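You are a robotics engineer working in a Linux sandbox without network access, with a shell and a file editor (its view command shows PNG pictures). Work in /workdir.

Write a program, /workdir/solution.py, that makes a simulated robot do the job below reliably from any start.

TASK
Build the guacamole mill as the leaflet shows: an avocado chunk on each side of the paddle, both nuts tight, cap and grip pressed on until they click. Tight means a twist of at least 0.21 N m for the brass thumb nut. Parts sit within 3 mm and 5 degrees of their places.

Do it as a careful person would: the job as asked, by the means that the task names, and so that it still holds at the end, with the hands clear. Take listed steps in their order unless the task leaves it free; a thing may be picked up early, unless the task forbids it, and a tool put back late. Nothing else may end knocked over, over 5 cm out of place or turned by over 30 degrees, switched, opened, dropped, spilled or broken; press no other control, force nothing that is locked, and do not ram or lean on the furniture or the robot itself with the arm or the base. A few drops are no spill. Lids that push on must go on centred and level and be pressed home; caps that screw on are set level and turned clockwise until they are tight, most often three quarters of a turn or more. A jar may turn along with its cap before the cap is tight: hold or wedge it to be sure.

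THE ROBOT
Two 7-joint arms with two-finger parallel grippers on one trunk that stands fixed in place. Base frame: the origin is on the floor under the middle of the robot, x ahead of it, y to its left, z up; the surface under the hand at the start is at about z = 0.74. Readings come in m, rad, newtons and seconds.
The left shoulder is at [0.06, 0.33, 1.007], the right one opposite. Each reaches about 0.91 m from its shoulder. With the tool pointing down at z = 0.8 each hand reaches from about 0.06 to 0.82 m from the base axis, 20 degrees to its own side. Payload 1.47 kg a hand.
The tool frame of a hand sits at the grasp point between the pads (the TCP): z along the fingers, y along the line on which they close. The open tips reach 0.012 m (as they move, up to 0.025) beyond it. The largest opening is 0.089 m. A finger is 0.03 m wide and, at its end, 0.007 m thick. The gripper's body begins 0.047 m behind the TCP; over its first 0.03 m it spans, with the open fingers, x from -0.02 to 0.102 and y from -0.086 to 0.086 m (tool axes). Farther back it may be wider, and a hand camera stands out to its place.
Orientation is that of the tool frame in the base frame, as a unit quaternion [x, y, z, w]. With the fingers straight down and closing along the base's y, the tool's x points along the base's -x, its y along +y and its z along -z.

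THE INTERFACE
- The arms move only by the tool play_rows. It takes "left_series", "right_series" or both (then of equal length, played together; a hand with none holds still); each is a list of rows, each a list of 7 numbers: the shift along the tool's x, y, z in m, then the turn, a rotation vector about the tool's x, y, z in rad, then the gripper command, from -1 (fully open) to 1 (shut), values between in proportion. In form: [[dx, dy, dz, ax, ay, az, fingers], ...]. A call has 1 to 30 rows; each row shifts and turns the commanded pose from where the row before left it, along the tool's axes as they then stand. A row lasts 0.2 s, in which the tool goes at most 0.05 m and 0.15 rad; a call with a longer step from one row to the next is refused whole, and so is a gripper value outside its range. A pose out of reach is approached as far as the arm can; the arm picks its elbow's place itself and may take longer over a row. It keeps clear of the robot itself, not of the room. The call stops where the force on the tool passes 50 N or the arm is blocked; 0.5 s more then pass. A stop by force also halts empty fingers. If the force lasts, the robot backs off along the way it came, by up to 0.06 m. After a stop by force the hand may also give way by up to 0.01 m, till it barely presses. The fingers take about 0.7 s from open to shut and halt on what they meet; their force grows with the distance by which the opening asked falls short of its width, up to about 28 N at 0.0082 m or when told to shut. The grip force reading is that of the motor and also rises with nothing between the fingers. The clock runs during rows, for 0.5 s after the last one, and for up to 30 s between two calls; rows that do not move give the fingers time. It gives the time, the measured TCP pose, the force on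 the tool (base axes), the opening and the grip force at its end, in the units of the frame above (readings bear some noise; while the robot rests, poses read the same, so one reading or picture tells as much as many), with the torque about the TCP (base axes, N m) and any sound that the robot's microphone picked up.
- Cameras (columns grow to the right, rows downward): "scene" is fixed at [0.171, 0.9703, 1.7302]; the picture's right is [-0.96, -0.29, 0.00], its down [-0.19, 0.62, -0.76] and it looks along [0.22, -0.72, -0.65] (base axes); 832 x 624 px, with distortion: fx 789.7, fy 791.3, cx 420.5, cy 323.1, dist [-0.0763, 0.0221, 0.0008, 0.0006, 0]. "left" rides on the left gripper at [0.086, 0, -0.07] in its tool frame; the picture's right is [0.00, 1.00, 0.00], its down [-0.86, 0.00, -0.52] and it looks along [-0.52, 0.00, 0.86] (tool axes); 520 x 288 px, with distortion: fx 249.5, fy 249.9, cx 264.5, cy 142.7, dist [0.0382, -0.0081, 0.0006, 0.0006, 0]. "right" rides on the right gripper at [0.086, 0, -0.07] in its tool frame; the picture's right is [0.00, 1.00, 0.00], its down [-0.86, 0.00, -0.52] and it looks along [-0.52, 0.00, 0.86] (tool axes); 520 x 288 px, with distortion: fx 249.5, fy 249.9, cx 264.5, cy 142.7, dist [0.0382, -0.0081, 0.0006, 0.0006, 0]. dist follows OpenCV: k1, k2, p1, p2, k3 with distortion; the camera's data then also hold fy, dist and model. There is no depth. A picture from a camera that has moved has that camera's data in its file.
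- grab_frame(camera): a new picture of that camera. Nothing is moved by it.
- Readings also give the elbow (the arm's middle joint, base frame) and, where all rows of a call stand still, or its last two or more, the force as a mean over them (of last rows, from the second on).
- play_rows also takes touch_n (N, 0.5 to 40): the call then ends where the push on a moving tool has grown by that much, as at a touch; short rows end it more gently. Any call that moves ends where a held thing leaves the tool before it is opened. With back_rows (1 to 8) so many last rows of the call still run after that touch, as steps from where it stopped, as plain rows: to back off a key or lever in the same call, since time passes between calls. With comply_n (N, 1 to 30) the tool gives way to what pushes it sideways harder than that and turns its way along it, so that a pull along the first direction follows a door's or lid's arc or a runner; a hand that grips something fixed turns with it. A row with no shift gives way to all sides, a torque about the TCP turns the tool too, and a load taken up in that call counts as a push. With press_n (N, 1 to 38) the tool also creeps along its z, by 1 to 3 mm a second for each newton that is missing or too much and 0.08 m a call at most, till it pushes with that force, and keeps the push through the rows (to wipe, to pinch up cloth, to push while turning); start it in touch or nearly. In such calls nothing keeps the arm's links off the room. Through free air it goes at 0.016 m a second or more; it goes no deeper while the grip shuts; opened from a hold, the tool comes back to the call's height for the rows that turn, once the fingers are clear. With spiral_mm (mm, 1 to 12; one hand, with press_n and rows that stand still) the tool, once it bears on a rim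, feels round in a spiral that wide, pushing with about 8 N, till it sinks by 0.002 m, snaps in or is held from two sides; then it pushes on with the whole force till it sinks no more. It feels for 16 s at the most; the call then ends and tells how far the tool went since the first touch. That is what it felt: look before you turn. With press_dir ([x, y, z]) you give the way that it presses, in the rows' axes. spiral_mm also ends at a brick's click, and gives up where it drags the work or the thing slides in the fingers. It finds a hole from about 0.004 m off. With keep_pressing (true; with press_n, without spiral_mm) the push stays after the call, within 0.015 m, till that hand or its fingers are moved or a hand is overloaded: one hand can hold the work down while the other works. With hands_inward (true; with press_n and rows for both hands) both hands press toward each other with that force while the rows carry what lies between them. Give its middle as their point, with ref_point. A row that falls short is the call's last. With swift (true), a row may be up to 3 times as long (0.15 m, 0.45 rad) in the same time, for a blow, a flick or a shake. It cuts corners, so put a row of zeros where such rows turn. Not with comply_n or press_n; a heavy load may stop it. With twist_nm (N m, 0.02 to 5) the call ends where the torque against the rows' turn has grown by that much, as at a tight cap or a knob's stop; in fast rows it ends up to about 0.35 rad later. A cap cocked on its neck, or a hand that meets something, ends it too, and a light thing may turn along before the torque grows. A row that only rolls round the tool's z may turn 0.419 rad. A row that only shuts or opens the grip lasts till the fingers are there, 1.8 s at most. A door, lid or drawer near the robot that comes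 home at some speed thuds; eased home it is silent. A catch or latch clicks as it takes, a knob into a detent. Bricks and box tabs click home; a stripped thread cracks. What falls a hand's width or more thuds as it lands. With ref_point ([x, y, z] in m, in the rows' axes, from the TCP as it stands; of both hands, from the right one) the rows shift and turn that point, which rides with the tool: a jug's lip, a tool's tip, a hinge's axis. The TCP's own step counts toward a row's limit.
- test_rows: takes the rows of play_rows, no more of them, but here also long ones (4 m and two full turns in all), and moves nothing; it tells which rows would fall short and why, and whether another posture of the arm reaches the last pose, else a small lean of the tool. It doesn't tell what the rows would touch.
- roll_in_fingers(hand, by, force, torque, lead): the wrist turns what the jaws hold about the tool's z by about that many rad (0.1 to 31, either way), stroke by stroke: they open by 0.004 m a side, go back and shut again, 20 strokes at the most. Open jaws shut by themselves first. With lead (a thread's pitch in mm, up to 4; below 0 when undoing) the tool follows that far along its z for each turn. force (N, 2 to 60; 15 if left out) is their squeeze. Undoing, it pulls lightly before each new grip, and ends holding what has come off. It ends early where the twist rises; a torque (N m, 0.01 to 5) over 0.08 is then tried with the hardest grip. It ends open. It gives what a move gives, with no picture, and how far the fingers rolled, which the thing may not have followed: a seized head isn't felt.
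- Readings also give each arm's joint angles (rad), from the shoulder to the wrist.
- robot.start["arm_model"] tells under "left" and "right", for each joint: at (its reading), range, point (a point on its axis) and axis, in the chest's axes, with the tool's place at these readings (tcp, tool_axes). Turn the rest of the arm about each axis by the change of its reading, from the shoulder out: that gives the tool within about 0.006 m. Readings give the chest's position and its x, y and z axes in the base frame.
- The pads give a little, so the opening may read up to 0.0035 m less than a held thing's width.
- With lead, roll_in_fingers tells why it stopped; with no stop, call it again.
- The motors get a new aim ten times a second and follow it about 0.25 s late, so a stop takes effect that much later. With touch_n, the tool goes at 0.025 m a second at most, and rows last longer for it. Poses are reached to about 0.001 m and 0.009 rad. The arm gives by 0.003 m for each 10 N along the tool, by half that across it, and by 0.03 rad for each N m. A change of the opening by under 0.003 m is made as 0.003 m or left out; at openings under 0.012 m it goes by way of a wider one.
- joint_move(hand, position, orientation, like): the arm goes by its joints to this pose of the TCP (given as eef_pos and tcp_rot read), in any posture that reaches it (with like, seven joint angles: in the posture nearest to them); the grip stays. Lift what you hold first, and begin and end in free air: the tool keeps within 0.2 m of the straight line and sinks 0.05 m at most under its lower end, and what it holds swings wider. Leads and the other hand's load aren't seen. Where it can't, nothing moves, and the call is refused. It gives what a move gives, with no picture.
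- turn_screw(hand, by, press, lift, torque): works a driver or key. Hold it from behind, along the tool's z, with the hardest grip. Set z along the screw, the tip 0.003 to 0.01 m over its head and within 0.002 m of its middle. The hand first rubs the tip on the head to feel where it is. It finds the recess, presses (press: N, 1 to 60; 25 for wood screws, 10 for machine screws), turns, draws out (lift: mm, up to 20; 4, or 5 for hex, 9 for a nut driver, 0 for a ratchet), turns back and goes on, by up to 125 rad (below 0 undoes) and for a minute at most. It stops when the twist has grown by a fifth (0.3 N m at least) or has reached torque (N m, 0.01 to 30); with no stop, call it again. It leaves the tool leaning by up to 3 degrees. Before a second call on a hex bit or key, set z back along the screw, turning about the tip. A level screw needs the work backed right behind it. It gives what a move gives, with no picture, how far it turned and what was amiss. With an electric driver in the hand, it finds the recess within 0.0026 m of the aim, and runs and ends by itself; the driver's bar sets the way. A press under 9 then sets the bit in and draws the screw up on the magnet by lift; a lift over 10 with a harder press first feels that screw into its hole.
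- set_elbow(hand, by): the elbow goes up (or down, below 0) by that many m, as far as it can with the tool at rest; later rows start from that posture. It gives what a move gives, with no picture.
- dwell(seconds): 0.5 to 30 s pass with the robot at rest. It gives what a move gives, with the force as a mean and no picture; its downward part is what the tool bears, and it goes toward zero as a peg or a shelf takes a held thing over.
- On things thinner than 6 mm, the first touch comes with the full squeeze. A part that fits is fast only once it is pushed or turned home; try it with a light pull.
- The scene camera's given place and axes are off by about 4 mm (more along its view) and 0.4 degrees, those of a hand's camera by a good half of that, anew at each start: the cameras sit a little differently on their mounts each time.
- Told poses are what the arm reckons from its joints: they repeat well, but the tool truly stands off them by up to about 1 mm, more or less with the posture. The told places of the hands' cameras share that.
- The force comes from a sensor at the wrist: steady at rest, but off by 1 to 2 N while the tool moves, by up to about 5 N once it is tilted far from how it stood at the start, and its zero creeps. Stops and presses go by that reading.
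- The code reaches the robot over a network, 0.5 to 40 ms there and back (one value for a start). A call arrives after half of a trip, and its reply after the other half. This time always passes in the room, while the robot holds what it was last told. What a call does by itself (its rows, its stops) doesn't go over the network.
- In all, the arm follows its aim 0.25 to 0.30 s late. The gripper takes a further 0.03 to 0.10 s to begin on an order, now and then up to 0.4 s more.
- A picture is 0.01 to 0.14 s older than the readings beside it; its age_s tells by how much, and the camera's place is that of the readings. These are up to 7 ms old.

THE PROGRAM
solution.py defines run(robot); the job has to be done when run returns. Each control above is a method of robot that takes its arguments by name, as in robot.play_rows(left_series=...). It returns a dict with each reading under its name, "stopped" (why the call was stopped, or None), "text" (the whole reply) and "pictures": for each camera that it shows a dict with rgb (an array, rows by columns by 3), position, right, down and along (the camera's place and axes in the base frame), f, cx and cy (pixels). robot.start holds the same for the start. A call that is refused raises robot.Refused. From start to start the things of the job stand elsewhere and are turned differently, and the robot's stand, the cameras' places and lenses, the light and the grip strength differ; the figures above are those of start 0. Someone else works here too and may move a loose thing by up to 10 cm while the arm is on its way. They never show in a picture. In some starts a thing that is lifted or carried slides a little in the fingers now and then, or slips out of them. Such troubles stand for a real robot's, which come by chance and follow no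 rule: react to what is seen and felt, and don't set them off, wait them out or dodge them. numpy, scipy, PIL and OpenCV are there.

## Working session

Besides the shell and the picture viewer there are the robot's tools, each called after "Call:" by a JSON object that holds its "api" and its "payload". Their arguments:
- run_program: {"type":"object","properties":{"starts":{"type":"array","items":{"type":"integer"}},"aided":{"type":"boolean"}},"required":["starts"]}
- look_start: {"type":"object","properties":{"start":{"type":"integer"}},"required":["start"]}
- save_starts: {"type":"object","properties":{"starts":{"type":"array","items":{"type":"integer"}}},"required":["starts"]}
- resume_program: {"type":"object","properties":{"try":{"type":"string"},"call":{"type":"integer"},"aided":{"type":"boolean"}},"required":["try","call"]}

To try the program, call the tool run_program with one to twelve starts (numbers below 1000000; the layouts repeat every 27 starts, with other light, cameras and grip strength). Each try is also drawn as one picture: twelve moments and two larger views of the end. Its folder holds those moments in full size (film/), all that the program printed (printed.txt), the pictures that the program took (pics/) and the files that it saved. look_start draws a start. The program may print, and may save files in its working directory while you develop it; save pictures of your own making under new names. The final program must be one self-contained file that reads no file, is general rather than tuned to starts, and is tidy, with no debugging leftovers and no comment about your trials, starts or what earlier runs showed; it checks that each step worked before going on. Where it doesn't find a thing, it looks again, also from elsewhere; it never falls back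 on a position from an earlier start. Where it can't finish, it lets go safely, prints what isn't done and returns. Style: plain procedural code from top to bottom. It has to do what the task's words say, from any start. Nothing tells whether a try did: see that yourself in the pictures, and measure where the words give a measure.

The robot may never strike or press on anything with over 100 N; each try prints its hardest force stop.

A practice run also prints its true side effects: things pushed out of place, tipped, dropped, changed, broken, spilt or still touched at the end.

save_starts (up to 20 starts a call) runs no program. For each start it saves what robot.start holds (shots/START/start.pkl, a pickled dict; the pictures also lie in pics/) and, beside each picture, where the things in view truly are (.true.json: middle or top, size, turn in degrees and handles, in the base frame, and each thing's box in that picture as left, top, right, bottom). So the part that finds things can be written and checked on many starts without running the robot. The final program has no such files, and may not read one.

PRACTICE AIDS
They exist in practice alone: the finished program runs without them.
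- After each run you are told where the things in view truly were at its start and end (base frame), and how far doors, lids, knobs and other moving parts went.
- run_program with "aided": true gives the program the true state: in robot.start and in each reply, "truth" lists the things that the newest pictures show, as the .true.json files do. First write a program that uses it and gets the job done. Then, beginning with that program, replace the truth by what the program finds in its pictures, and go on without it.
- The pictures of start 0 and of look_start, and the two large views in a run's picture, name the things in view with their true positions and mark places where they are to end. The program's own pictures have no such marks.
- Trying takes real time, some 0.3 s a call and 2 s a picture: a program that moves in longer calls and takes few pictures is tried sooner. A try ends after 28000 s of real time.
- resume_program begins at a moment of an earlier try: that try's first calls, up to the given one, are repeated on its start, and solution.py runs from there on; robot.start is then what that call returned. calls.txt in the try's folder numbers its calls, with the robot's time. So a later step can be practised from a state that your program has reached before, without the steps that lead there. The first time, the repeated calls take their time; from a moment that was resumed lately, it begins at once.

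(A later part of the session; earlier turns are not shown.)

```bash
cd /workdir; cat dev/70_steps.py
```

```text
# ---------------------------------------------------------------- taking a part

def sharpest_rest(kind, spot, views):
    """Of all the ways in which a small part may rest at a spot, the one whose outline follows the edges most closely."""
    poses = [resting(kind, spot, heading, lean, level) for lean, level in KINDS[kind]['rests']
             for heading in np.arange(12 if lean else 1) * np.pi / 6]
    poses = [settle(kind, pose, views, 4, (6, 3, 2))[0] for pose in poses if can_rest(kind, pose)]
    return max([settle(kind, pose, views, 2, (3, 2))[0] for pose in poses], key=lambda pose: sharpness(kind, pose, views))


def seen_at(kind, spot, views):
    """The loose part of a kind that some new pictures show at rest at a spot, or None."""
    notice(views, afresh=kind)
    log('close look', kind, [(round(p['score'], 2), middle_of(p), round(lean_of(p['pose']))) for p in loose(kind)])
    seen = [part for part in loose(kind) if part['score'] > SURE and np.linalg.norm(middle_of(part) - spot) < 0.025]
    part = max(seen, key=lambda part: part['score'], default=None)
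    if part and kind == 'cap':
        part['pose'] = sharpest_rest(kind, middle_of(part), views)
    return part


def lies_otherwise(part, other):
    """Whether two sightings of a part differ by more than the pictures can mistake."""
    apart = np.degrees(np.arccos(min(abs(part['pose'][:3, 2] @ other['pose'][:3, 2]), 1)))
    return apart > (22 if size_of(part['kind']) < 0.04 else 5) or abs(middle_of(part)[2] - middle_of(other)[2]) > 7 * MM


def rather_askew(kind, spot, views, part):
    """In place of the part seen at rest at a spot, if any: one that leans or lies on something, if that shows much better."""
    to_beat = sharpness(kind, part['pose'], views) + 0.15 if part else 0
    log('to beat', round(to_beat, 2))
    if to_beat < PLAIN:
        forget(part)
        found = [other for other in askew_sightings(kind, views, spot, 0.04)
                 if not part or sharpness(kind, other['pose'], views) > to_beat and lies_otherwise(part, other)]
        part = max(found, key=lambda other: other['score'], default=part)
        log('askew', [(round(p['score'], 2), round(sharpness(kind, p['pose'], views), 2), middle_of(p), round(lean_of(p['pose']))) for p in found])
        take_in([part] if part else [])
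    return part if any(part is other for other in loose(kind)) else None


def brightness(view, pose, points):
    return sample(view['image'].mean(2), project(view, apply(pose, points))[None])


def hole_is_misplaced(kind, pose, view):
    """Whether a picture shows the hole of a lying cap or grip at the other end than was thought."""
    facing = unit(view['eye'][:3, 3] - apply(pose, KINDS[kind]['middle'])) @ pose[:3, 2]
    radius, contrast = {'cap': (0.0045, 0.55), 'grip': (0.0075, 0.78)}[kind]
    face = np.vstack([circle(share * radius, KINDS[kind]['height'] * (facing > 0)) for share in (0.2, 0.45, 0.75, 1)])
    dark, bright = np.percentile(brightness(view, pose, face), [10, 75])
    log('hole', kind, 'facing', round(facing, 2), round(dark / bright, 2), round(bright))
    return abs(facing) > 0.3 and (dark < contrast * bright) == (facing > 0)


def right_way_round(part, views):
    """The pose of a part that looks much the same another way round, by what tells the two apart from one end."""
    kind, pose = part['kind'], part['pose']
    view = max(views, key=lambda view: abs(view['eye'][:3, 2] @ pose[:3, 2])) if kind != 'nut' else views[-1]
    end_for_end = pose @ frame(Z * KINDS[kind]['height'], turn(X * np.pi))
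    if kind == 'crank':
        pose = max(pose, pose @ frame(-Y * 0.062, turn(Z * np.pi)), key=lambda pose: brightness(view, pose, PIN_TOP).mean())
    elif kind == 'nut' and abs(pose[2, 2]) > 0.99:
        pose = max(pose, end_for_end, key=lambda pose: settle(kind, pose, [view], 4)[1])
    elif kind in ('cap', 'grip') and lean_of(pose) > 20 and hole_is_misplaced(kind, pose, view):
        pose = end_for_end
    return pose if pose is part['pose'] else settle(kind, pose, views, 3, (5, 3, 2))[0]


def slanting_headings(part):
    """From where to look at a part at a slant: at a nut from its side, at a lying cap or grip from one end."""
    pose = part['pose']
    turns = np.arange(90, 450, 30) if part['kind'] == 'nut' else np.add.outer([0, -15, 15, -30, 30], [0, 180]).ravel()
    small = part['kind'] in ('nut', 'cap', 'grip') and lean_of(pose) > 4
    return np.arctan2(pose[1, 2], pose[0, 2]) + np.radians(turns) if small else None


def close_look(part):
    """Looks from close by at where a loose part was; returns it as it lies now, or None, and the pictures.

    A picture from above does not tell how a small or a doubtful part rests, so these get a slanting one too."""
    kind, spot, size = part['kind'], middle_of(part), size_of(part['kind'])
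    views = [view_of(spot, 0.18 + size / 2, AHEAD if size > 0.2 else None)]
    if part.get('askew'):
        forget(part)
    seen = seen_at(kind, spot, views)
    troubled = part.get('askew') or any(STATE['failed'][kind, hand] for hand in HANDS)
    if (troubled or seen['score'] < PLAIN or size < 0.04) if seen else is_missing(kind):
        spot = middle_of(seen or part)
        views.append(view_of(spot, 0.165 + size / 2, slanting_headings(seen or part), vantages=SLANTING))
        seen = rather_askew(kind, spot, views, seen_at(kind, spot, views))
    if seen:
        seen['pose'] = right_way_round(seen, views)
        log('way round', kind, middle_of(seen), round(lean_of(seen['pose'])), seen['pose'][:3, 2], round(np.degrees(heading_of(seen['pose']))), seen.get('askew'))
    return seen, views


def find(kind, choice=0):
    """Finds a loose part of a kind, a fallen one first, if need be by a search; returns it and some pictures."""
    for shift in (None, (0, 0), (0.06, 0.07), (-0.04, -0.08)):
        if shift:
            search(kind, shift)
        for _ in range(3):
            known = [part for part in loose(kind) if part['score'] > SURE]
            known.sort(key=lambda part: -1 if part.get('askew') else lean_of(part['pose']))
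            part, views = close_look(known[choice % len(known)]) if known else (None, [])
            if part:
                return part, views
    raise Setback(f'no {kind} is to be seen')


def hover_over(part, plan, views):
    """Brings the open hand over a part and looks whether it is still there; returns its pose for the grip."""
    hand, grip, kind = plan['hand'], plan['grip'], part['kind']
    travel(hand, shifted(plan['stand'] @ grip['pose'], Z * HOVER))
    set_opening(hand, plan['opening'])
    if part['placed']:
        return plan['stand']
    view = look(hand)
    guesses = [part['pose']]
    if kind in BATTENS and not part.get('askew'):
        guesses = [shifted(part['pose'], Z * (level - part['pose'][2, 3])) for _, level in KINDS[kind]['rests']]
    pose = max((settle(kind, guess, [view, *views], 2, (6, 3, 2)) for guess in guesses), key=lambda fitted: fitted[1])[0]
    share = fit(kind, pose, [view], (1, 1, 1), (0.3, 0.3, 1), reaches=(4, 3))[1]
    log('hover', kind, round(share, 2), pose[:3, 3] - part['pose'][:3, 3], round(lean_of(pose)))
    if share < 0.3:
        raise Setback(f'the {kind} is no longer where it was')
    spin = swing(plan['stand'][:3, 2], pose[:3, 2] * np.sign(pose[:3, 2] @ plan['stand'][:3, 2]))
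    stand = pose @ inverse(part['pose']) @ plan['stand']
    part['pose'] = pose
    return frame(stand[:3, 3], spin @ plan['stand'][:3, :3]) if KINDS[kind]['turns'] > 2 else stand


def held_pose():
    held = STATE['held']
    return shifted(tool_pose(held['hand']) @ held['pose'], Z * held['higher'])


def tool_for(pose):
    """The tool's pose at which the held part has a pose."""
    return shifted(pose, -Z * STATE['held']['higher']) @ inverse(STATE['held']['pose'])


def check_hold(resting_still=False):
    """Finds in a picture how the held part sits in the fingers, where it may have slid or swung.

    While the part still rests on the bench, this also tells how much higher it is than camera and arm make it out."""
    held = STATE['held']
    view, kind = look(held['hand']), held['part']['kind']
    tool = view['tool']
    pads = apply(tool, Z * (tip_reach(held['width']) - 0.007))
    axes = np.c_[unit(np.cross(tool[:3, 1], Z)), tool[:3, 1], unit(np.cross(np.cross(tool[:3, 1], Z), tool[:3, 1]))]
    roll = 4 if kind in ('bowl', 'hopper') else 0.4
    before = tool @ held['pose']
    if resting_still:
        fits = [fit(kind, before, [view], (0.3, 0.3, 1.3), (roll, 0.5, 0.4), axes, pads, (5, 3, 2))]
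    else:
        fits = [fit(kind, shifted(before, -Z * slid * MM), [view], (0.3, 0.2, 1.5 if slid else 0.6), (roll, 1, 0.4), axes, pads, (5, 3, 2))
                for slid in (0, 3, 6, 9)]
        fits.append(fit(kind, before, [view], (1, 0.3, 4), (roll, 5, 0.6), axes, pads, (16, 10, 6, 3, 2)))
    scores = [sharpness(kind, pose, [view]) - 0.08 * (index > 0) for index, (pose, _) in enumerate(fits)]
    pose, share = fits[np.argmax(scores)]
    log('in hand', round(share, 2), (pose - before)[:3, 3] @ axes, np.degrees(turn_of(pose @ inverse(before)) @ axes).round(1), np.round(scores, 2))
    if kind == 'crank':
        pose = fit('keyhole', pose, [view], (1, 1, 0.01), (0.01, 0.01, 0.01), reaches=(4, 3, 2))[0]
    if resting_still:
        held['higher'] = (before - pose)[2, 3]
    held['pose'] = inverse(tool) @ pose
    return share


def close_softly(hand, width):
    """Closes the fingers on a soft part just so far that they bear on it with a few newtons."""
    for squeeze in SOFT_SQUEEZES:
        set_opening(hand, width + 3 * MM)
        set_opening(hand, width - squeeze)
        stand_still(hand, 2)
        if reading(hand, 'gripper_force') > 1.5:
            return


def seize(part, plan, views=()):
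    """Goes down on a part and closes the fingers on it."""
    hand, grip, kind = plan['hand'], plan['grip'], part['kind']
    STATE['plan'] = plan
    stand = hover_over(part, plan, views)
    goal = stand @ grip['pose']
    go(hand, shifted(goal, Z * min(0.045, STATE['aim'][hand][2, 3] - goal[2, 3])), stride=0.01)
    stopped = move(hand, shifted(goal, Z * 0.02), stride=0.004, touch_n=4) or move(hand, goal, stride=0.003, touch_n=4)
    if stopped and tool_pose(hand)[2, 3] > goal[2, 3] + 2 * MM:
        raise Setback(f'the fingers met something on their way to the {kind}')
    if kind == 'chunk':
        close_softly(hand, grip['width'])
    else:
        set_opening(hand, 0)
    width = float(reading(hand, 'width'))
    if abs(width - grip['width']) > 4.5 * MM or width < 0.7 * MM:
        set_opening(hand, plan['opening'])
        raise Setback(f'the fingers did not close on the {kind} as they should')
    miss = inverse(tool_pose(hand)) @ goal
    in_socket = kind == 'paddle' and lean_of(stand) < 10
    origin = {'pose': stand, 'short': 0, 'catches': {16 * MM: 0.8 * MM} if in_socket else {}, 'rise': HOVER,
              **({'place': part['place']} if part['placed'] else {})}
    STATE['held'] = {'hand': hand, 'part': part, 'width': grip['width'], 'from': origin, 'seat': origin, 'higher': 0.0,
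                     'pose': frame(miss[:3, 3] * [1, 0, 1], turn(turn_of(miss) * Y)) @ inverse(grip['pose'])}
    part['placed'] = False


def take(part, plan, views=()):
    """Seizes a part and lifts it."""
    seize(part, plan, views)
    check_hold(resting_still=True)
    lift(plan['hand'], 0.012, stride=0.004)
    lift(plan['hand'], HOVER - 0.012)


def is_held():
    """Whether the fingers still bear on what they took; for the soft grip on a chunk, a picture may have to tell."""
    hand, kind = STATE['held']['hand'], STATE['held']['part']['kind']
    return reading(hand, 'width') > 0.5 * MM and (reading(hand, 'gripper_force') > 0.6 or kind == 'chunk' and check_hold() > 0.5)


def check_still_held():
    held = STATE['held']
    if not is_held() or reading(held['hand'], 'width') < held['width'] - 6 * MM:
        raise Setback(f"the {held['part']['kind']} has slipped")


# ---------------------------------------------------------------- setting a part down

def carry_to(seats):
    """Carries the held part to over the handiest of some seats; returns the seat with the part's pose in it."""
    held = STATE['held']
    hand, kind = held['hand'], held['part']['kind']
    for _ in range(3):
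        grip = {'pose': inverse(held['pose']), 'width': held['width']}
        _, seat, tool = best_seat(hand, kind, grip, seats, obstacles(held['part']))
        if seat is None:
            raise Setback(f'there is no room to set the {kind} down as it is held')
        goal = tool @ held['pose']
        travel(hand, shifted(tool, Z * seat['rise']))
        held['seat'] = {**seat, 'pose': goal}
        check_still_held()
        if check_hold() < 0.25:
            raise Setback(f'the {kind} does not sit in the fingers as it should')
        if np.linalg.norm(turn_of(grip['pose'] @ held['pose'])) < 0.06:
            return held['seat']
    raise Setback(f'the {kind} keeps shifting in the fingers')


def height_over(seat):
    return held_pose()[2, 3] - seat['pose'][2, 3]


def sink(seat, end, touch):
    """Lowers the held part straight to a height over its seat, slowly where it may catch; returns whether it met something."""
    hand, height, rows = STATE['held']['hand'], height_over(seat), []
    down, goal = -STATE['aim'][hand][2, :3], shifted(STATE['aim'][hand], Z * (end - height))
    while height > end + 1e-4:
        near = any(-4 * MM < height - catch < 6 * MM for catch in [*seat['catches'], 0])
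        step = min(1.3 * MM if near else 4 * MM, height - end)
        rows.append([*(down * step).tolist(), 0, 0, 0, STATE['fingers'][hand]])
        height -= step
    stopped = play(hand, rows, touch_n=touch)
    note_aim(hand, goal, stopped)
    return bool(stopped)


def push_on_part():
    """The force on the held part, beyond what the tool bore with it in free air."""
    return reading(STATE['held']['hand'], 'ft_force') - STATE['held']['weight']


def peck_in(seat, play_room, lever):
    """Taps the held part down at the likeliest spots not yet tried, till it goes in; its seat then lies there.

    With a lever, the distance from the part's middle at which it has to fit, its turn is searched too."""
    hand, pose = STATE['held']['hand'], held_pose()
    start = shifted(STATE['aim'][hand], Z * (tool_pose(hand) - STATE['aim'][hand])[2, 3])
    axes = np.c_[np.cross(unit(start[:3, 1] * [1, 1, 0]), Z), unit(start[:3, 1] * [1, 1, 0]), Z]
    across_hole, turned = np.linspace(-4.5, 4.5, 31) * MM, np.linspace(-1.6, 1.6, 9) * MM if lever else [0]
    spots = np.stack(np.meshgrid(across_hole, across_hole, turned), -1).reshape(-1, 3)
    odds = np.exp(-np.linalg.norm(spots / MM / [1.1, 0.75, 0.45], axis=1))
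    for _ in range(PECKS):
        spot = spots[odds.argmax()]
        above = nudged(start, pose[:3, 3], axes, [*spot[:2], 2 * MM, 0, 0, spot[2] / (lever or 1)])
        raised = shifted(STATE['aim'][hand], Z * (above[2, 3] - STATE['aim'][hand][2, 3]))
< truncated lines 290-307 >
...3), [1.3 * MM * x, 1.3 * MM * y, -depth * share, 0.015 * x, 0.015 * y, 0])
                 for x, y, share in rounds], touch_n=12)


def slide_down(seat, end, enough):
    """Lowers the held part toward a height over its seat till it is low enough, and works it in where it catches.

    A part that stays stuck just short of that has slid in the fingers. Returns whether it has come to bear on something."""
    kind, lowest, stalls = STATE['held']['part']['kind'], np.inf, 0
    last_catch = min(seat['catches'], default=-np.inf)
    while stalls < (4 if seat['catches'] else 1):
        on_rods = kind in ON_RODS and height_over(seat) < last_catch - 3 * MM
        touched = sink(seat, end, touch=2.5 if kind == 'chunk' else 9 if on_rods else 4)
        height = height_over(seat)
        log('height', round(height, 4), held_pose()[:2, 3] - seat['pose'][:2, 3], touched)
        check_still_held()
        if height < enough or stalls and height < min(enough + 6 * MM, last_catch - 5 * MM):
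            return touched or push_on_part()[2] > 2.5
        stalls, lowest = (stalls + 1) * (height > lowest - 1.5 * MM), min(lowest, height)
        catch = min(seat['catches'], key=lambda catch: abs(height - catch), default=np.inf)
        on_ledge = kind in ON_RODS and abs((held_pose() - placed('base')[0]['pose'])[2, 3] - ROD_LEDGE) < 3 * MM
        if stalls and abs(height - catch) < 3.5 * MM:
            peck_in(seat, seat['catches'][catch], LEVERS.get(kind, 0) * (catch == last_catch))
        elif stalls > 1 and on_ledge:
            peck_in(seat, 0.7 * MM, LEVERS.get(kind, 0))
        elif stalls and seat['catches']:
            wiggle_down(min(height - end, 0.006))
    raise Setback(f'the {kind} does not go into its place')


def line_up(seat, height):
    """Lowers the held part to a height over its seat in short steps, and takes up what the arm strays from its aim."""
    hand = STATE['held']['hand']
    for rest in (0.004, 0.002, 0):
        go(hand, shifted(seat['pose'], Z * (height + rest)) @ inverse(held_pose()) @ STATE['aim'][hand], stride=0.002)
        log('line', held_pose()[:3, 3] - seat['pose'][:3, 3], np.degrees(turn_of(held_pose() @ inverse(seat['pose']))))


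def is_on_rod():
    """Whether something holds the spacer in the fingers from the side."""
    hand, along = STATE['held']['hand'], placed('base')[0]['pose'][:3, 1]
    start = STATE['aim'][hand]
    for way in (2, -2, 3.5, -3.5):
        if np.linalg.norm(push_on_part()[:2]) > 1.3:
            break
        go(hand, shifted(start, along * way * MM), stride=0.002)
    held_aside = np.linalg.norm(push_on_part()[:2]) > 1.3
    log('rod', push_on_part(), way)
    if STATE['aim'][hand] is not start:
        go(hand, start, stride=0.002)
    return held_aside


def lower_into(seat):
    """Lowers the held part into its seat. The bridge goes onto the paddle's shaft first, and with it to the rods."""
    held = STATE['held']
    hand, kind, top = held['hand'], held['part']['kind'], max([0.002, *seat['catches']])
    go(hand, *[tool_for(shifted(seat['pose'], Z * (top + height))) for height in (0.016, 0.01)], stride=0.004, touch_n=8)
    held['weight'] = reading(hand, 'ft_force')
    if 'place' not in seat:
        slide_down(seat, 0 if seat['short'] else -2.5 * MM, 5 * MM)
        return
    line_up(seat, top + 3 * MM)
    if kind == 'bridge':
        to_rods = (placed('deck')[0]['pose'] - seat['pose'])[:3, 3] * [1, 1, 0]
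        slide_down(seat, 0.043, 0.045)
        line_up(seat, 0.037)
        slide_down(seat, 0.0315, 0.033)
        go(hand, shifted(STATE['aim'][hand], to_rods), stride=0.001)
    end = 0 if seat['short'] else 2 * MM if kind == 'grip' else -6 * MM
    borne = slide_down(seat, end, LOW_ENOUGH.get(kind, 3.5) * MM)
    if end < 0 and not borne or 'spacer' in kind and not is_on_rod():
        raise Setback(f'the {kind} meets nothing where it should go')
    if kind == 'nut' and height_over(seat) < 3 * MM:
        raise Setback('the nut slides down the rod without taking its thread')


def let_go(seat):
    """Opens the fingers a little and draws the hand straight up."""
    held = STATE['held']
    hand, part, pose = held['hand'], held['part'], held_pose()
    felt = is_held() and not seat['short'] and part['kind'] not in ('nut', 'cap', 'grip')
    set_opening(hand, release_opening(held['width']))
    settling = turn([CRANK_SAG * (part['kind'] == 'crank' and 'place' in seat), -seat.get('tilt', 0), 0])
    part['pose'] = frame([*pose[:2, 3], seat['pose'][2, 3] - seat['short']], seat['pose'][:3, :3] @ settling)
    part.update(placed='place' in seat, place=seat.get('place'), score=1.0, hand=hand, felt=felt, home=False)
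    STATE.update(held=None, plan=None)
    lift(hand, 0.02, stride=0.005)
    lift(hand, max(seat['rise'] - 0.02, 0.001), stride=0.02)


def set_aside(part):
    """Moves a loose part to a free spot where it is easy to take."""
    found, views = close_look(part)
    plan = found and plan_aside(found)
    if not plan:
        raise Setback(f"there is no way to move the {part['kind']} aside")
    log('aside', part['kind'], plan['hand'], round(plan['cost'], 2), plan['opening'])
    take(found, plan, views)
    seat = carry_to(plan['seats'])
    lower_into(seat)
    let_go(seat)


def draw_out():
    """Raises the held part out of the seat for which it was meant, with a wiggle where it binds."""
    hand, seat = STATE['held']['hand'], STATE['held']['seat']
    for _ in range(5):
        rest = seat['rise'] - height_over(seat)
        if rest < 2 * MM or not move(hand, shifted(STATE['aim'][hand], Z * rest), stride=0.004, touch_n=6):
            return
        wiggle_down(-0.006)


def put_back():
    """Returns the held part to where it was taken."""
    held = STATE['held']
    hand, seat = held['hand'], held['from']
    draw_out()
    check_hold()
    if np.linalg.norm((held_pose() - seat['pose'])[:2, 3]) > 0.005:
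        travel(hand, tool_for(shifted(seat['pose'], Z * HOVER)))
    go(hand, tool_for(shifted(seat['pose'], Z * 0.025)), stride=0.008)
    held['weight'] = reading(hand, 'ft_force')
    attempt(slide_down, seat, -MM, 3.5 * MM)
    let_go(seat)


# ---------------------------------------------------------------- making parts fast

def clicked():
    return 'snap' in STATE['heard'] or 'click' in STATE['heard']


def roll(hand, turns, pitch):
    """Turns the nut between the fingers; returns whether the twist has risen to that of a tight nut."""
    reply = command('roll_in_fingers', hand=hand, by=float(turns * 2 * np.pi), force=20, torque=TIGHT, lead=pitch / MM)
    STATE['aim'][hand], stopped = tool_pose(hand), reply['stopped'] or ''
    if 'nothing' in stopped:
        raise Setback('the nut is not between the fingers')
    return 'twist' in stopped


def screw_down(seat):
    """Turns the held nut down its thread till it is tight; one that binds early is backed off and started anew."""
    hand, backed_off = STATE['held']['hand'], False
    for _ in range(8):
        turns = height_over(seat) / THREAD
        tight = roll(hand, np.clip(turns + 0.3, 1.5, 4.9), THREAD if turns > 0.5 else 0.01 * THREAD)
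        log('screwed', round(height_over(seat), 4))
        peek(hand)
        if tight and (height_over(seat) < 2.5 * MM or backed_off):
            return
        if tight:
            backed_off = True
            roll(hand, -1, -THREAD)
    raise Setback('the nut does not get tight')


def press_home():
    """Presses the held cap down till it clicks."""
    hand = STATE['held']['hand']
    for force in (13, 20, 30):
        if not clicked():
            stand_still(hand, 3, press_n=force, press_dir=(-tool_pose(hand)[2, :3]).tolist())
    if not clicked():
        raise Setback('the cap does not click')


def straighten(seat):
    """Turns the held crank to and fro through its play, which brings it and the paddle in line with the bridge."""
    hand, pose = STATE['held']['hand'], held_pose()
    heading = wrap(heading_of(placed('bridge')[0]['pose']), np.pi)
    off = heading - heading_of(pose)
    go(hand, *[nudged(STATE['aim'][hand], pose[:3, 3], np.eye(3), [0, 0, 0, 0, 0, off + side * np.copysign(CRANK_PLAY, off)])
               for side in (1, -1, 0)], stride=0.001)
    seat['pose'][:3, :3] = placed('paddle')[0]['pose'][:3, :3] = turn(Z * heading)


def fasten(seat):
    """Screws down the held nut, straightens the held crank or presses on the held cap."""
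    part = STATE['held']['part']
    if part['kind'] == 'nut':
        screw_down(seat)
    elif part['kind'] == 'crank':
        straighten(seat)
    elif part['kind'] == 'cap':
        press_home()
    part['fast'] = part['kind'] == 'nut' or clicked()


def plan_squeeze():
    """The hand and the level tool pose with one finger under the crank's end and the other over the grip."""
    place, points = places('grip')[0], obstacles(*placed('crank'), *placed('grip'))
    ways = [turn(Z * np.radians(heading)) @ place[:3, 0] for heading in (0, -10, 10, -20, 20, -30, 30, -40, 40)]
    goals = [frame(apply(place, [0, aside, 0.014]) - way * (tip_reach(SQUEEZE_OPENING) - 0.007), np.c_[np.cross(up, way), up, way])
             for way in ways for aside in (0.005, 0.008) for up in (Z, -Z)]
    gaps = np.array([min(gap_to(points, goal @ frame(-Z * back), hand_boxes(SQUEEZE_OPENING)) for back in (0, 0.01, 0.02))
                     for goal in goals])
    plans = []
    for rank, hand in enumerate(HANDS):
        costs = judge(hand, [goal @ frame(-Z * 0.05) for goal in goals], [SQUEEZE_OPENING], obstacles(), 0.04)
        costs[(gaps < MM) | ~postures(hand, goals)[1]] = np.inf
        costs += np.arange(len(goals)) / 30 + rank
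        plans.append((costs.min(), hand, goals[costs.argmin()]))
    cost, hand, goal = min(plans, key=lambda plan: plan[0])
    if not np.isfinite(cost):
        raise Setback('no hand gets round the end of the crank')
    return hand, goal


def squeeze_grip(part):
    """Presses the grip onto its pin between two fingers, since the crank would give way to a push from above."""
    hand, goal = plan_squeeze()
    travel(hand, goal @ frame(-Z * 0.05))
    set_opening(hand, SQUEEZE_OPENING)
    go(hand, goal @ frame(-Z * 0.027), stride=0.008)
    go(hand, shifted(STATE['aim'][hand], Z * (goal[2, 3] - tool_pose(hand)[2, 3])))
    STATE['heard'] = ''
    if not move(hand, STATE['aim'][hand] @ frame(Z * 0.027), stride=0.003, touch_n=2.5):
        peek(hand)
        set_opening(hand, 0)
        stand_still(hand, 3)
        peek(hand)
        set_opening(hand, SQUEEZE_OPENING)
    go(hand, STATE['aim'][hand] @ frame(-Z * 0.05), stride=0.005)
    part['fast'], placed('crank')[0]['home'] = clicked(), False
    if not part['fast']:
        raise Setback('the grip does not click')


# ---------------------------------------------------------------- looking at the mill

def uncovered(part, view):
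    """A picture with the outlines of the parts that sit over a placed part."""
    later = [*PLACES][['base', *PLACES].index(part['kind']):]
    above = [other for kind in later if kind not in ('paddle', 'sieve') for other in placed(kind)]
    return {**view, 'hidden': [outline(view, corners(body_of(other)))[3] for other in above]}


def carry_along(part, pose):
    """Gives a placed part a new pose. The plates go with the rods, so all that is built moves with them;
    cap and grip move with the crank."""
    change = pose @ inverse(part['pose'])
    along = ['base', *PLACES] if part['kind'] in ('base', 'deck', 'bridge') else ['cap', 'grip'] * (part['kind'] == 'crank')
    for other in STATE['parts']:
        if other is part or other['placed'] and other['kind'] in along:
            other['pose'] = change @ other['pose']


def measure(part, view):
    """Finds where a placed part sits; returns the share of its outline that shows."""
    spin = 4 if KINDS[part['kind']]['turns'] < 3 else 0.01
    if part['kind'] == 'paddle' and placed('bridge'):
        pose, share = fit('shaft', part['pose'], [view], (2, 2, 0.01), (0.01, 0.01, 0.01), reaches=(5, 3, 2))
    else:
        doubt = [uncovered(part, view)], (3, 3, 0.2), (0.02, 0.02, spin)
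        pose, share = fit(part['kind'], part['pose'], *doubt, reaches=(8, 5, 3, 2))
        if share < 0.4 and part['kind'] in ('paddle', 'crank'):
            guesses = [nudged(part['pose'], part['pose'][:3, 3], np.eye(3), np.r_[np.zeros(5), np.radians(angle)])
                       for angle in range(-176, 180, 8)]
            turned = max((fit(part['kind'], guess, *doubt) for guess in guesses), key=lambda fitted: fitted[1])
            pose, share = turned if turned[1] > share + 0.2 else (pose, share)
    log('measure', part['kind'], round(share, 2), pose[:3, 3], pose[:3, 3] - part['pose'][:3, 3], round(np.degrees(heading_of(pose)), 1))
    if share > SEEN:
        carry_along(part, pose)
        part['seen by'] = view['hand']
    return share


def find_mill_again(plate, view):
    """Searches a picture for the mill's big plate round where it was. A part that was let go last may have stayed behind."""
    fresh = [(part, part['pose']) for part in placed('bowl') + placed('chunk') if not part['home']]
    shifts, doubt, found = np.linspace(-0.105, 0.105, 7), ((20, 20, 0.2), (0.02, 0.02, 8)), [(plate['pose'], 0.45)]
    guesses = [nudged(plate['pose'], plate['pose'][:3, 3], np.eye(3), [x, y, 0, 0, 0, spin])
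               for x in shifts for y in shifts for spin in np.radians(np.linspace(-48, 48, 9))]
    rough = [fit(plate['kind'], guess, [view], *doubt, reaches=(16, 6)) for guess in guesses]
    for guess, _ in sorted(rough, key=lambda fitted: -fitted[1])[:30]:
        carry_along(plate, guess)
        found.append(fit(plate['kind'], guess, [uncovered(plate, view)], *doubt))
    carry_along(plate, max(found, key=lambda fitted: fitted[1])[0])
    log('mill again', round(max(f[1] for f in found), 2), plate['pose'][:3, 3] - found[0][0][:3, 3], round(np.degrees(heading_of(plate['pose'])), 1))
    for part, before in fresh:
        part['pose'] = max(part['pose'], before, key=lambda pose: fit(part['kind'], pose, [view], (3, 3, 1), (1, 1, 3))[1])


def inspect(hand, kinds, heading=0):
    """Looks at the mill from above; measures its plates, the paddle or the crank, and the placed parts of some kinds."""
    plate = (placed('deck') or placed('base'))[0]
    for count in range(3):
        view = view_of(apply((placed('bridge') or [plate])[0]['pose'], Z * 0.02), 0.22, heading + AHEAD, hand)
        plate['score'] = measure(plate, view)
        if plate['score'] > 0.55:
            break
        if count == 2:
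            raise Setback('the mill is not to be seen where it was')
        find_mill_again(plate, view_of(apply(plate['pose'], Z * 0.02), 0.36, count * np.pi / 2 + AHEAD, hand))
    kinds = {*kinds, 'bridge', 'crank' if placed('crank') else 'paddle'} - {plate['kind']}
    for kind in sorted(kinds, key=['base', 'bridge', *PLACES].index):
        for part in placed(kind):
            part['score'] = measure(part, view)
```

```bash
cd /workdir; cat dev/75_job.py dev/66_seats.py
```

```text
# ---------------------------------------------------------------- the steps

def put_in(kind, choice):
    """Brings a loose part of a kind to its place, or first makes that possible."""
    part, views = find(kind, choice)
    plan = plan_pick(part, GRIPS[kind], free_seats(kind))
    if plan is None:
        return set_aside(in_the_way(part) or part)
    log('plan', plan['hand'], round(plan['cost'], 2), plan['opening'], 'tool lean %.0f' % (180 - lean_of(plan['stand'] @ plan['grip']['pose'])))
    guide = PLACES[kind][0]
    if placed(guide)[0].get('seen by') != plan['hand']:
        inspect(plan['hand'], [guide])
    take(part, plan, views)
    install(carry_to(free_seats(kind)))


def install(seat):
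    STATE['heard'] = ''
    lower_into(seat)
    fasten(seat)
    let_go(seat)


def put_right(part):
    """Takes hold of a part in the mill again: a nut, the crank or the cap to work it there, another to set it down better."""
    kind = part['kind']
    seats = [seat for seat in free_seats(kind, part) if seat['place'] == part['place']]
    plan = plan_pick(part, GRIPS[kind], seats)
    part['mended'] = part.get('mended', 0) + 1
    if plan is None:
        raise Setback(f'there is no way to take hold of the {kind} again')
    if kind in ('nut', 'crank', 'cap'):
        seize(part, plan)
        STATE['heard'], STATE['held']['seat'] = '', seats[0]
        fasten(seats[0])
        let_go(seats[0])
    else:
        take(part, plan)
        install(carry_to(seats))


def is_astray(part):
    """Whether a part that nothing guides into its place sits too far off it."""
    place = places(part['kind'])[part['place']]
    turned = abs(wrap(heading_of(part['pose']) - heading_of(place), np.pi)) * (KINDS[part['kind']]['turns'] < 3)
    off = np.linalg.norm(part['pose'][:2, 3] - place[:2, 3])
    log('off', part['kind'], round(off, 4), round(np.degrees(turned), 1))
    most_off, most_turned = {'bowl': (2.8, 9), 'paddle': (9, 3), 'chunk': (4, 8), 'crank': (9, 2.5)}.get(part['kind'], (15, 90))
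    return off > most_off * MM or turned > np.radians(most_turned)


def lies_elsewhere(part):
    """Looks over the bench for a part that does not show in its place."""
    kind, count = part['kind'], len(loose(part['kind']))
    forget(part)
    search(kind)
    if sum(other['score'] > SURE for other in loose(kind)) > count:
        return True
    STATE['parts'] = [other for other in STATE['parts'] if other['placed'] or other['score'] > SURE] + [part]
    return False


def review(part):
    """Looks at a part that was let go in the mill, and does what it still needs."""
    kind = part['kind']
    inspect(part['hand'], [kind])
    if part['score'] < SEEN and not (part['felt'] or part.get('fast')):
        inspect(part['hand'], [kind], heading=np.pi / 2)
        if part['score'] < SEEN and lies_elsewhere(part):
            return
    if kind == 'grip' and not part.get('fast'):
        squeeze_grip(part)
    elif kind in ('nut', 'cap') and not part.get('fast') or is_astray(part) and part.get('mended', 0) < 2:
        put_right(part)
    else:
        part['home'] = True


def advance(kind, choice):
    """Does the next thing that the step for a kind of part needs."""
    waiting = [part for part in placed(kind) if not part['home']]
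    if waiting:
        review(waiting[0])
    elif kind == 'deck' and (part := under_deck()):
        set_aside(part)
    else:
        put_in(kind, choice)


def look_for_fallen(part, spot):
    """Finds a part again that left the fingers at a spot: under that spot, or else anywhere on the bench."""
    STATE.update(held=None, plan=None)
    forget(part)
    attempt(search_round, part['kind'], np.array([*spot[:2], BOARD_TOP + 0.04]))
    if is_missing(part['kind']):
        search(part['kind'])


def recover():
    """After a setback: returns what a hand still holds, gives up what it has lost, and doubts the mill's place."""
    held, plan = STATE['held'], STATE['plan']
    if plan:
        plan['grip']['cost'] += 1
        STATE['failed'][plan['kind'], plan['hand']] += 1
    for part in STATE['parts']:
        part.pop('seen by', None)
    if held and is_held():
        put_back()
    elif held:
        seat = held['seat']
        off = held_pose()[:3, 3] - seat['pose'][:3, 3]
        if 'place' in seat and np.linalg.norm(off[:2]) < 5 * MM and off[2] < max([0.012, *seat['catches']]):
            let_go(seat)
        else:
            look_for_fallen(held['part'], held_pose()[:3, 3])
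    STATE.update(held=None, plan=None)


def undone():
    """The kinds of parts that are not yet all home, in the leaflet's order."""
    if 'pop' in STATE['heard']:
        STATE['heard'] = ''
        for part in placed('cap'):
            part.update(fast=False, home=False)
    return [kind for kind in PLACES if sum(part['home'] for part in placed(kind)) < KINDS[kind]['count']]


def attempt(action, *arguments):
    """Does something; returns whether it went without a setback."""
    try:
        action(*arguments)
        return True
    except (Setback, ValueError, cv2.error) as setback:
        print(f'Setback: {setback}.')
        log('SETBACK', setback, '' if isinstance(setback, Setback) else _tb.format_exc())
        peek('right')
        peek('left')
        return False


def run(robot):
    get_ready(robot)
    tries, setbacks = collections.Counter(), collections.Counter()
    ready = attempt(take_stock)
    while ready and undone():
        kind = undone()[0]
        tries[kind] += 1
        STATE['least gap'] = (1.5 if tries[kind] < 8 and setbacks[kind] < 3 else 0.6) * MM
        if tries[kind] > 20 or setbacks[kind] > 6:
            break
        log(checkpoint(kind))
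        if STATE['held'] or not attempt(advance, kind, setbacks[kind]):
            setbacks[kind] += 1
            attempt(recover)
    if STATE['held']:
        attempt(recover)
    for hand in HANDS if ready else ():
        attempt(travel, hand, PARKED[hand])
    print(f"Not done: {', '.join(undone())}." if undone() else 'The mill is built.')


# ---------------------------------------------------------------- the places in the mill

RODS_AT = [(0, -92), (0, 92)]
# For each kind, in the leaflet's order: the part that shows where it goes, its spots on that part, its height there,
# and the heights above its place at which it may catch on the way down, each with the play that it has (all in mm).
PLACES = {
    'long spacer': ('base', RODS_AT, 22, {177: 0.8}),
    'bowl': ('base', [(0, 0)], 22, {5: 1.2}),
    'deck': ('base', [(0, 0)], 97, {102: 0.8}),
    'hopper': ('deck', [(0, 0)], -6, {18: 1.2}),
    'sieve': ('hopper', [(0, 0)], 3.5, {15: 1.2}),
    'paddle': ('sieve', [(0, 0)], 3.5, {16: 0.8}),
    'chunk': ('paddle', [(28, 0), (-28, 0)], 0, {}),
    'short spacer': ('deck', RODS_AT, 12, {90: 0.8}),
    'bridge': ('paddle', [(0, 0)], 71, {57: 2, 47: 1.2, 35.5: 0.7, 31: 0.8}),
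    'nut': ('bridge', RODS_AT, 14, {16: 0.8}),
    'crank': ('paddle', [(0, 0)], 106, {22: 0.9, 12: 0.7}),
    'cap': ('crank', [(0, 0)], 12, {10: 0.8}),
    'grip': ('crank', [(0, -62)], 12, {20: 0.8}),
}
ON_RODS = ('long spacer', 'deck', 'short spacer', 'bridge')
# For parts that fit only when rightly turned: how far from their middle a turn takes up their play.
LEVERS = {'deck': ROD_Y, 'bridge': ROD_Y, 'crank': 0.016}
PECKS = 45
# From how far over their places some parts may be let go, where the hand has no room lower down (mm).
DROPS = {'long spacer': (0, 20, 40, 60), 'short spacer': (0, 20, 40, 60), 'chunk': (2, 5, 9, 16, 20, 25, 30)}
# A chunk that has swung in the fingers may be let go a little tilted (rad).
TILTS = {'chunk': (0, -0.09, 0.09)}
# The heights over their places under which parts have found their way in, to be let go, turned or pressed (mm).
LOW_ENOUGH = {'bowl': 2.2, 'chunk': 8, 'nut': 11, 'cap': 4, 'grip': 6}
THREAD, TIGHT = 1.25 * MM, 0.3
# The crank hangs a little on the shaft's key, and turns on it by so much to either side (rad).
CRANK_SAG, CRANK_PLAY = 0.06, 0.05
SOFT_SQUEEZES = MM * np.array([2, 2.6, 3.2])
HOVER, SQUEEZE_OPENING = 0.06, 0.058
# The room that the mill takes up as it grows.
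MILL = np.vstack([slab(150, 230, 0, 109, spacing=12), lathe((64, 109), (64, 157)), slab(30, 220, 109, 199, spacing=12)])


def places(kind):
    """The poses of a kind of part in the finished mill."""
    guide, spots, z, _ = PLACES[kind]
    pose = placed(guide)[0]['pose']
    pointer = placed({'chunk': 'paddle', 'crank': 'paddle', 'nut': 'bridge'}.get(kind, 'deck')) or placed('base')
    level = turn(Z * wrap(heading_of(pointer[0]['pose']), np.pi))
    axes = pose[:3, :3] if guide == 'crank' else level
    if kind == 'chunk':
        pose = shifted(pose, (placed('deck')[0]['pose'] - pose)[:3, 3] * [0.5, 0.5, 0])
    return [frame(pose[:3, 3] + axes @ [x * MM, y * MM, z * MM], axes if kind == 'grip' else level @ turn(Z * np.pi * (x < 0)))
            for x, y in spots]


def free_seats(kind, but=None):
    """Where a part may be let go: at a place that no other has taken, or, where it can slide home, some way above it."""
    seats = []
    for index, pose in enumerate(places(kind)):
        if not any(part['place'] == index and part is not but for part in placed(kind)):
            for short in np.multiply(DROPS.get(kind, [0]), MM):
                catches = {height * MM - short: room * MM for height, room in PLACES[kind][3].items()}
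                rise = max([0.016 if kind == 'nut' else 0.04 - short, *catches]) + 0.018
                seats += [{'place': index, 'pose': shifted(pose, Z * short) @ frame(axes=turn(Y * tilt)), 'short': short,
                           'tilt': tilt, 'catches': catches, 'rise': rise, 'cost': short * (5 if catches else 300) + 35 * abs(tilt)}
                          for tilt in TILTS.get(kind, [0])]
    return seats


def serving_hands():
    """The hands that reach over the middle of the mill."""
    over = frame(apply(placed('base')[0]['pose'], Z * 0.26), pointing_down(0))
    return [hand for hand in HANDS if postures(hand, [over])[1][0]] or HANDS


def pick_cost(hand, kind, pose, points):
    """What it would cost to take a part with a pose in a grip that brings it to its place, or stands a nut or the cap up."""
    lying = lean_of(pose) > 45
    standing_up = {'nut': across(9.5, 29, 3, (45, -45)), 'cap': ROUGH_GRIPS['cap'][:2]}
    grips = standing_up[kind] if lying and kind in standing_up else GRIPS[kind][:6]
    turns = symmetries(kind, flips=True)[::2 if KINDS[kind]['turns'] > 2 and not lying else 1]
    tools = [pose @ one @ grip['pose'] for grip in grips for one in turns]
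    tools, width = [tool for tool in tools if tool[2, 2] < -0.45], GRIPS[kind][0]['width']
    return judge(hand, tools, [width + 0.012, width], points, HOVER).min() if tools else np.inf


def spare_seats(part):
    """Free spots on the bench where a part may be set down, upright or else on its side, and be taken again with ease."""
    kind, found = part['kind'], []
    others = np.vstack([obstacles(part), apply(placed('base')[0]['pose'], MILL)])
    taken = cKDTree(np.vstack([others[others[:, 2] > BOARD_TOP + 2 * MM], body_of(part)])[:, :2])
    spots = apply(STATE['bench'], np.stack(np.meshgrid(np.arange(-0.21, 0.24, 0.01), np.arange(-0.5, 0.51, 0.01), [0]), -1))
    spots = spots.reshape(-1, 3)
    hands = serving_hands()
    reach = np.min([np.linalg.norm(spots[:, :2] - SHOULDERS[hand], axis=1) for hand in hands], 0)
    spots = spots[(reach > 0.26) & (reach < 0.66) & (taken.query(spots[:, :2])[0] > 0.03)]
    for lean in (0,) if lean_of(part['pose']) < 70 else (90,) if lean_of(part['pose']) > 135 else (0, 90):
        for heading in np.arange(4 if lean else max(1, 4 // KINDS[kind]['turns'])) * np.pi / 2:
            shape = resting(kind, np.zeros(3), heading, lean, 0)
            plan = np.unique(np.round(apply(shape, KINDS[kind]['body'])[:, :2] / 0.008), axis=0) * 0.008
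            points = spots[:, None] + np.c_[plan, np.zeros(len(plan))]
            room, beyond = taken.query(points[..., :2], distance_upper_bound=0.1)[0].min(1), off_board(points)
            costs = np.linalg.norm(spots - middle_of(part), axis=1) + 6 * np.exp(-room / 0.03)
            to_edges = apply(inverse(STATE['bench']), points)[..., :2].min(1) - [TABLE_EDGE + 0.025, WALL + 0.06]
            costs[(room < 0.016) | (beyond.max(1) > -0.006) & (beyond.min(1) < 0.015) | (to_edges.min(1) < 0)] = np.inf
            for _ in range(6):
                spot, cost = spots[costs.argmin()], costs.min()
                costs[np.linalg.norm(spots - spot, axis=1) < 0.06] = np.inf
                pose = shifted(shape, [*spot[:2], ground(spot)])
                hand = min(hands, key=lambda hand: np.linalg.norm(spot[:2] - SHOULDERS[hand]))
                cost += pick_cost(hand, kind, pose, others) + lean / (8 if kind in ('nut', 'cap') else 30) if np.isfinite(cost) else 0
                found += [(cost, pose)] if np.isfinite(cost) else []
    return [{'pose': shifted(pose, Z * short), 'short': short, 'catches': {}, 'rise': HOVER, 'cost': cost + 100 * short}
            for cost, pose in sorted(found, key=lambda pair: pair[0])[:16]
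            for short in ((0, 0.005, 0.009, 0.012) if kind in ('nut', 'cap', 'bridge') else (0,))]


def plan_aside(part, *without):
    return plan_pick(part, GRIPS[part['kind']] + ROUGH_GRIPS.get(part['kind'], []), spare_seats(part), *without)


def first_to_move(part, plan_for):
    """The loose neighbour of a part without which there would be a plan for it, or None."""
    near = cKDTree(body_of(part))
    gaps = [(near.query(body_of(other))[0].min(), other) for other in loose() if other is not part]
    for gap, other in sorted(gaps, key=lambda pair: pair[0])[:3]:
        if gap < 0.07 and plan_for(other) and plan_aside(other):
            return other
    return None


def movable(part):
    """A part, if it can be set aside; else the neighbour that has to go before it, or None."""
    return part if plan_aside(part) else first_to_move(part, lambda other: plan_aside(part, other))


def in_the_way(part):
    """Which part to set aside, if there is no way to bring a part straight to its place: a neighbour or the part itself."""
    seats = free_seats(part['kind'])
    return first_to_move(part, lambda other: plan_pick(part, GRIPS[part['kind']], seats, other)) or movable(part)


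def under_deck():
    """A loose part to set aside, lest one should be out of reach under the deck's edge, or None."""
    deck = cKDTree(apply(places('deck')[0], DECK)[:, :2])
    under = [part for part in loose() if part['kind'] != 'deck' and deck.query(body_of(part)[:, :2])[0].min() < 0.042]
    return next(filter(None, map(movable, under)), None)
```

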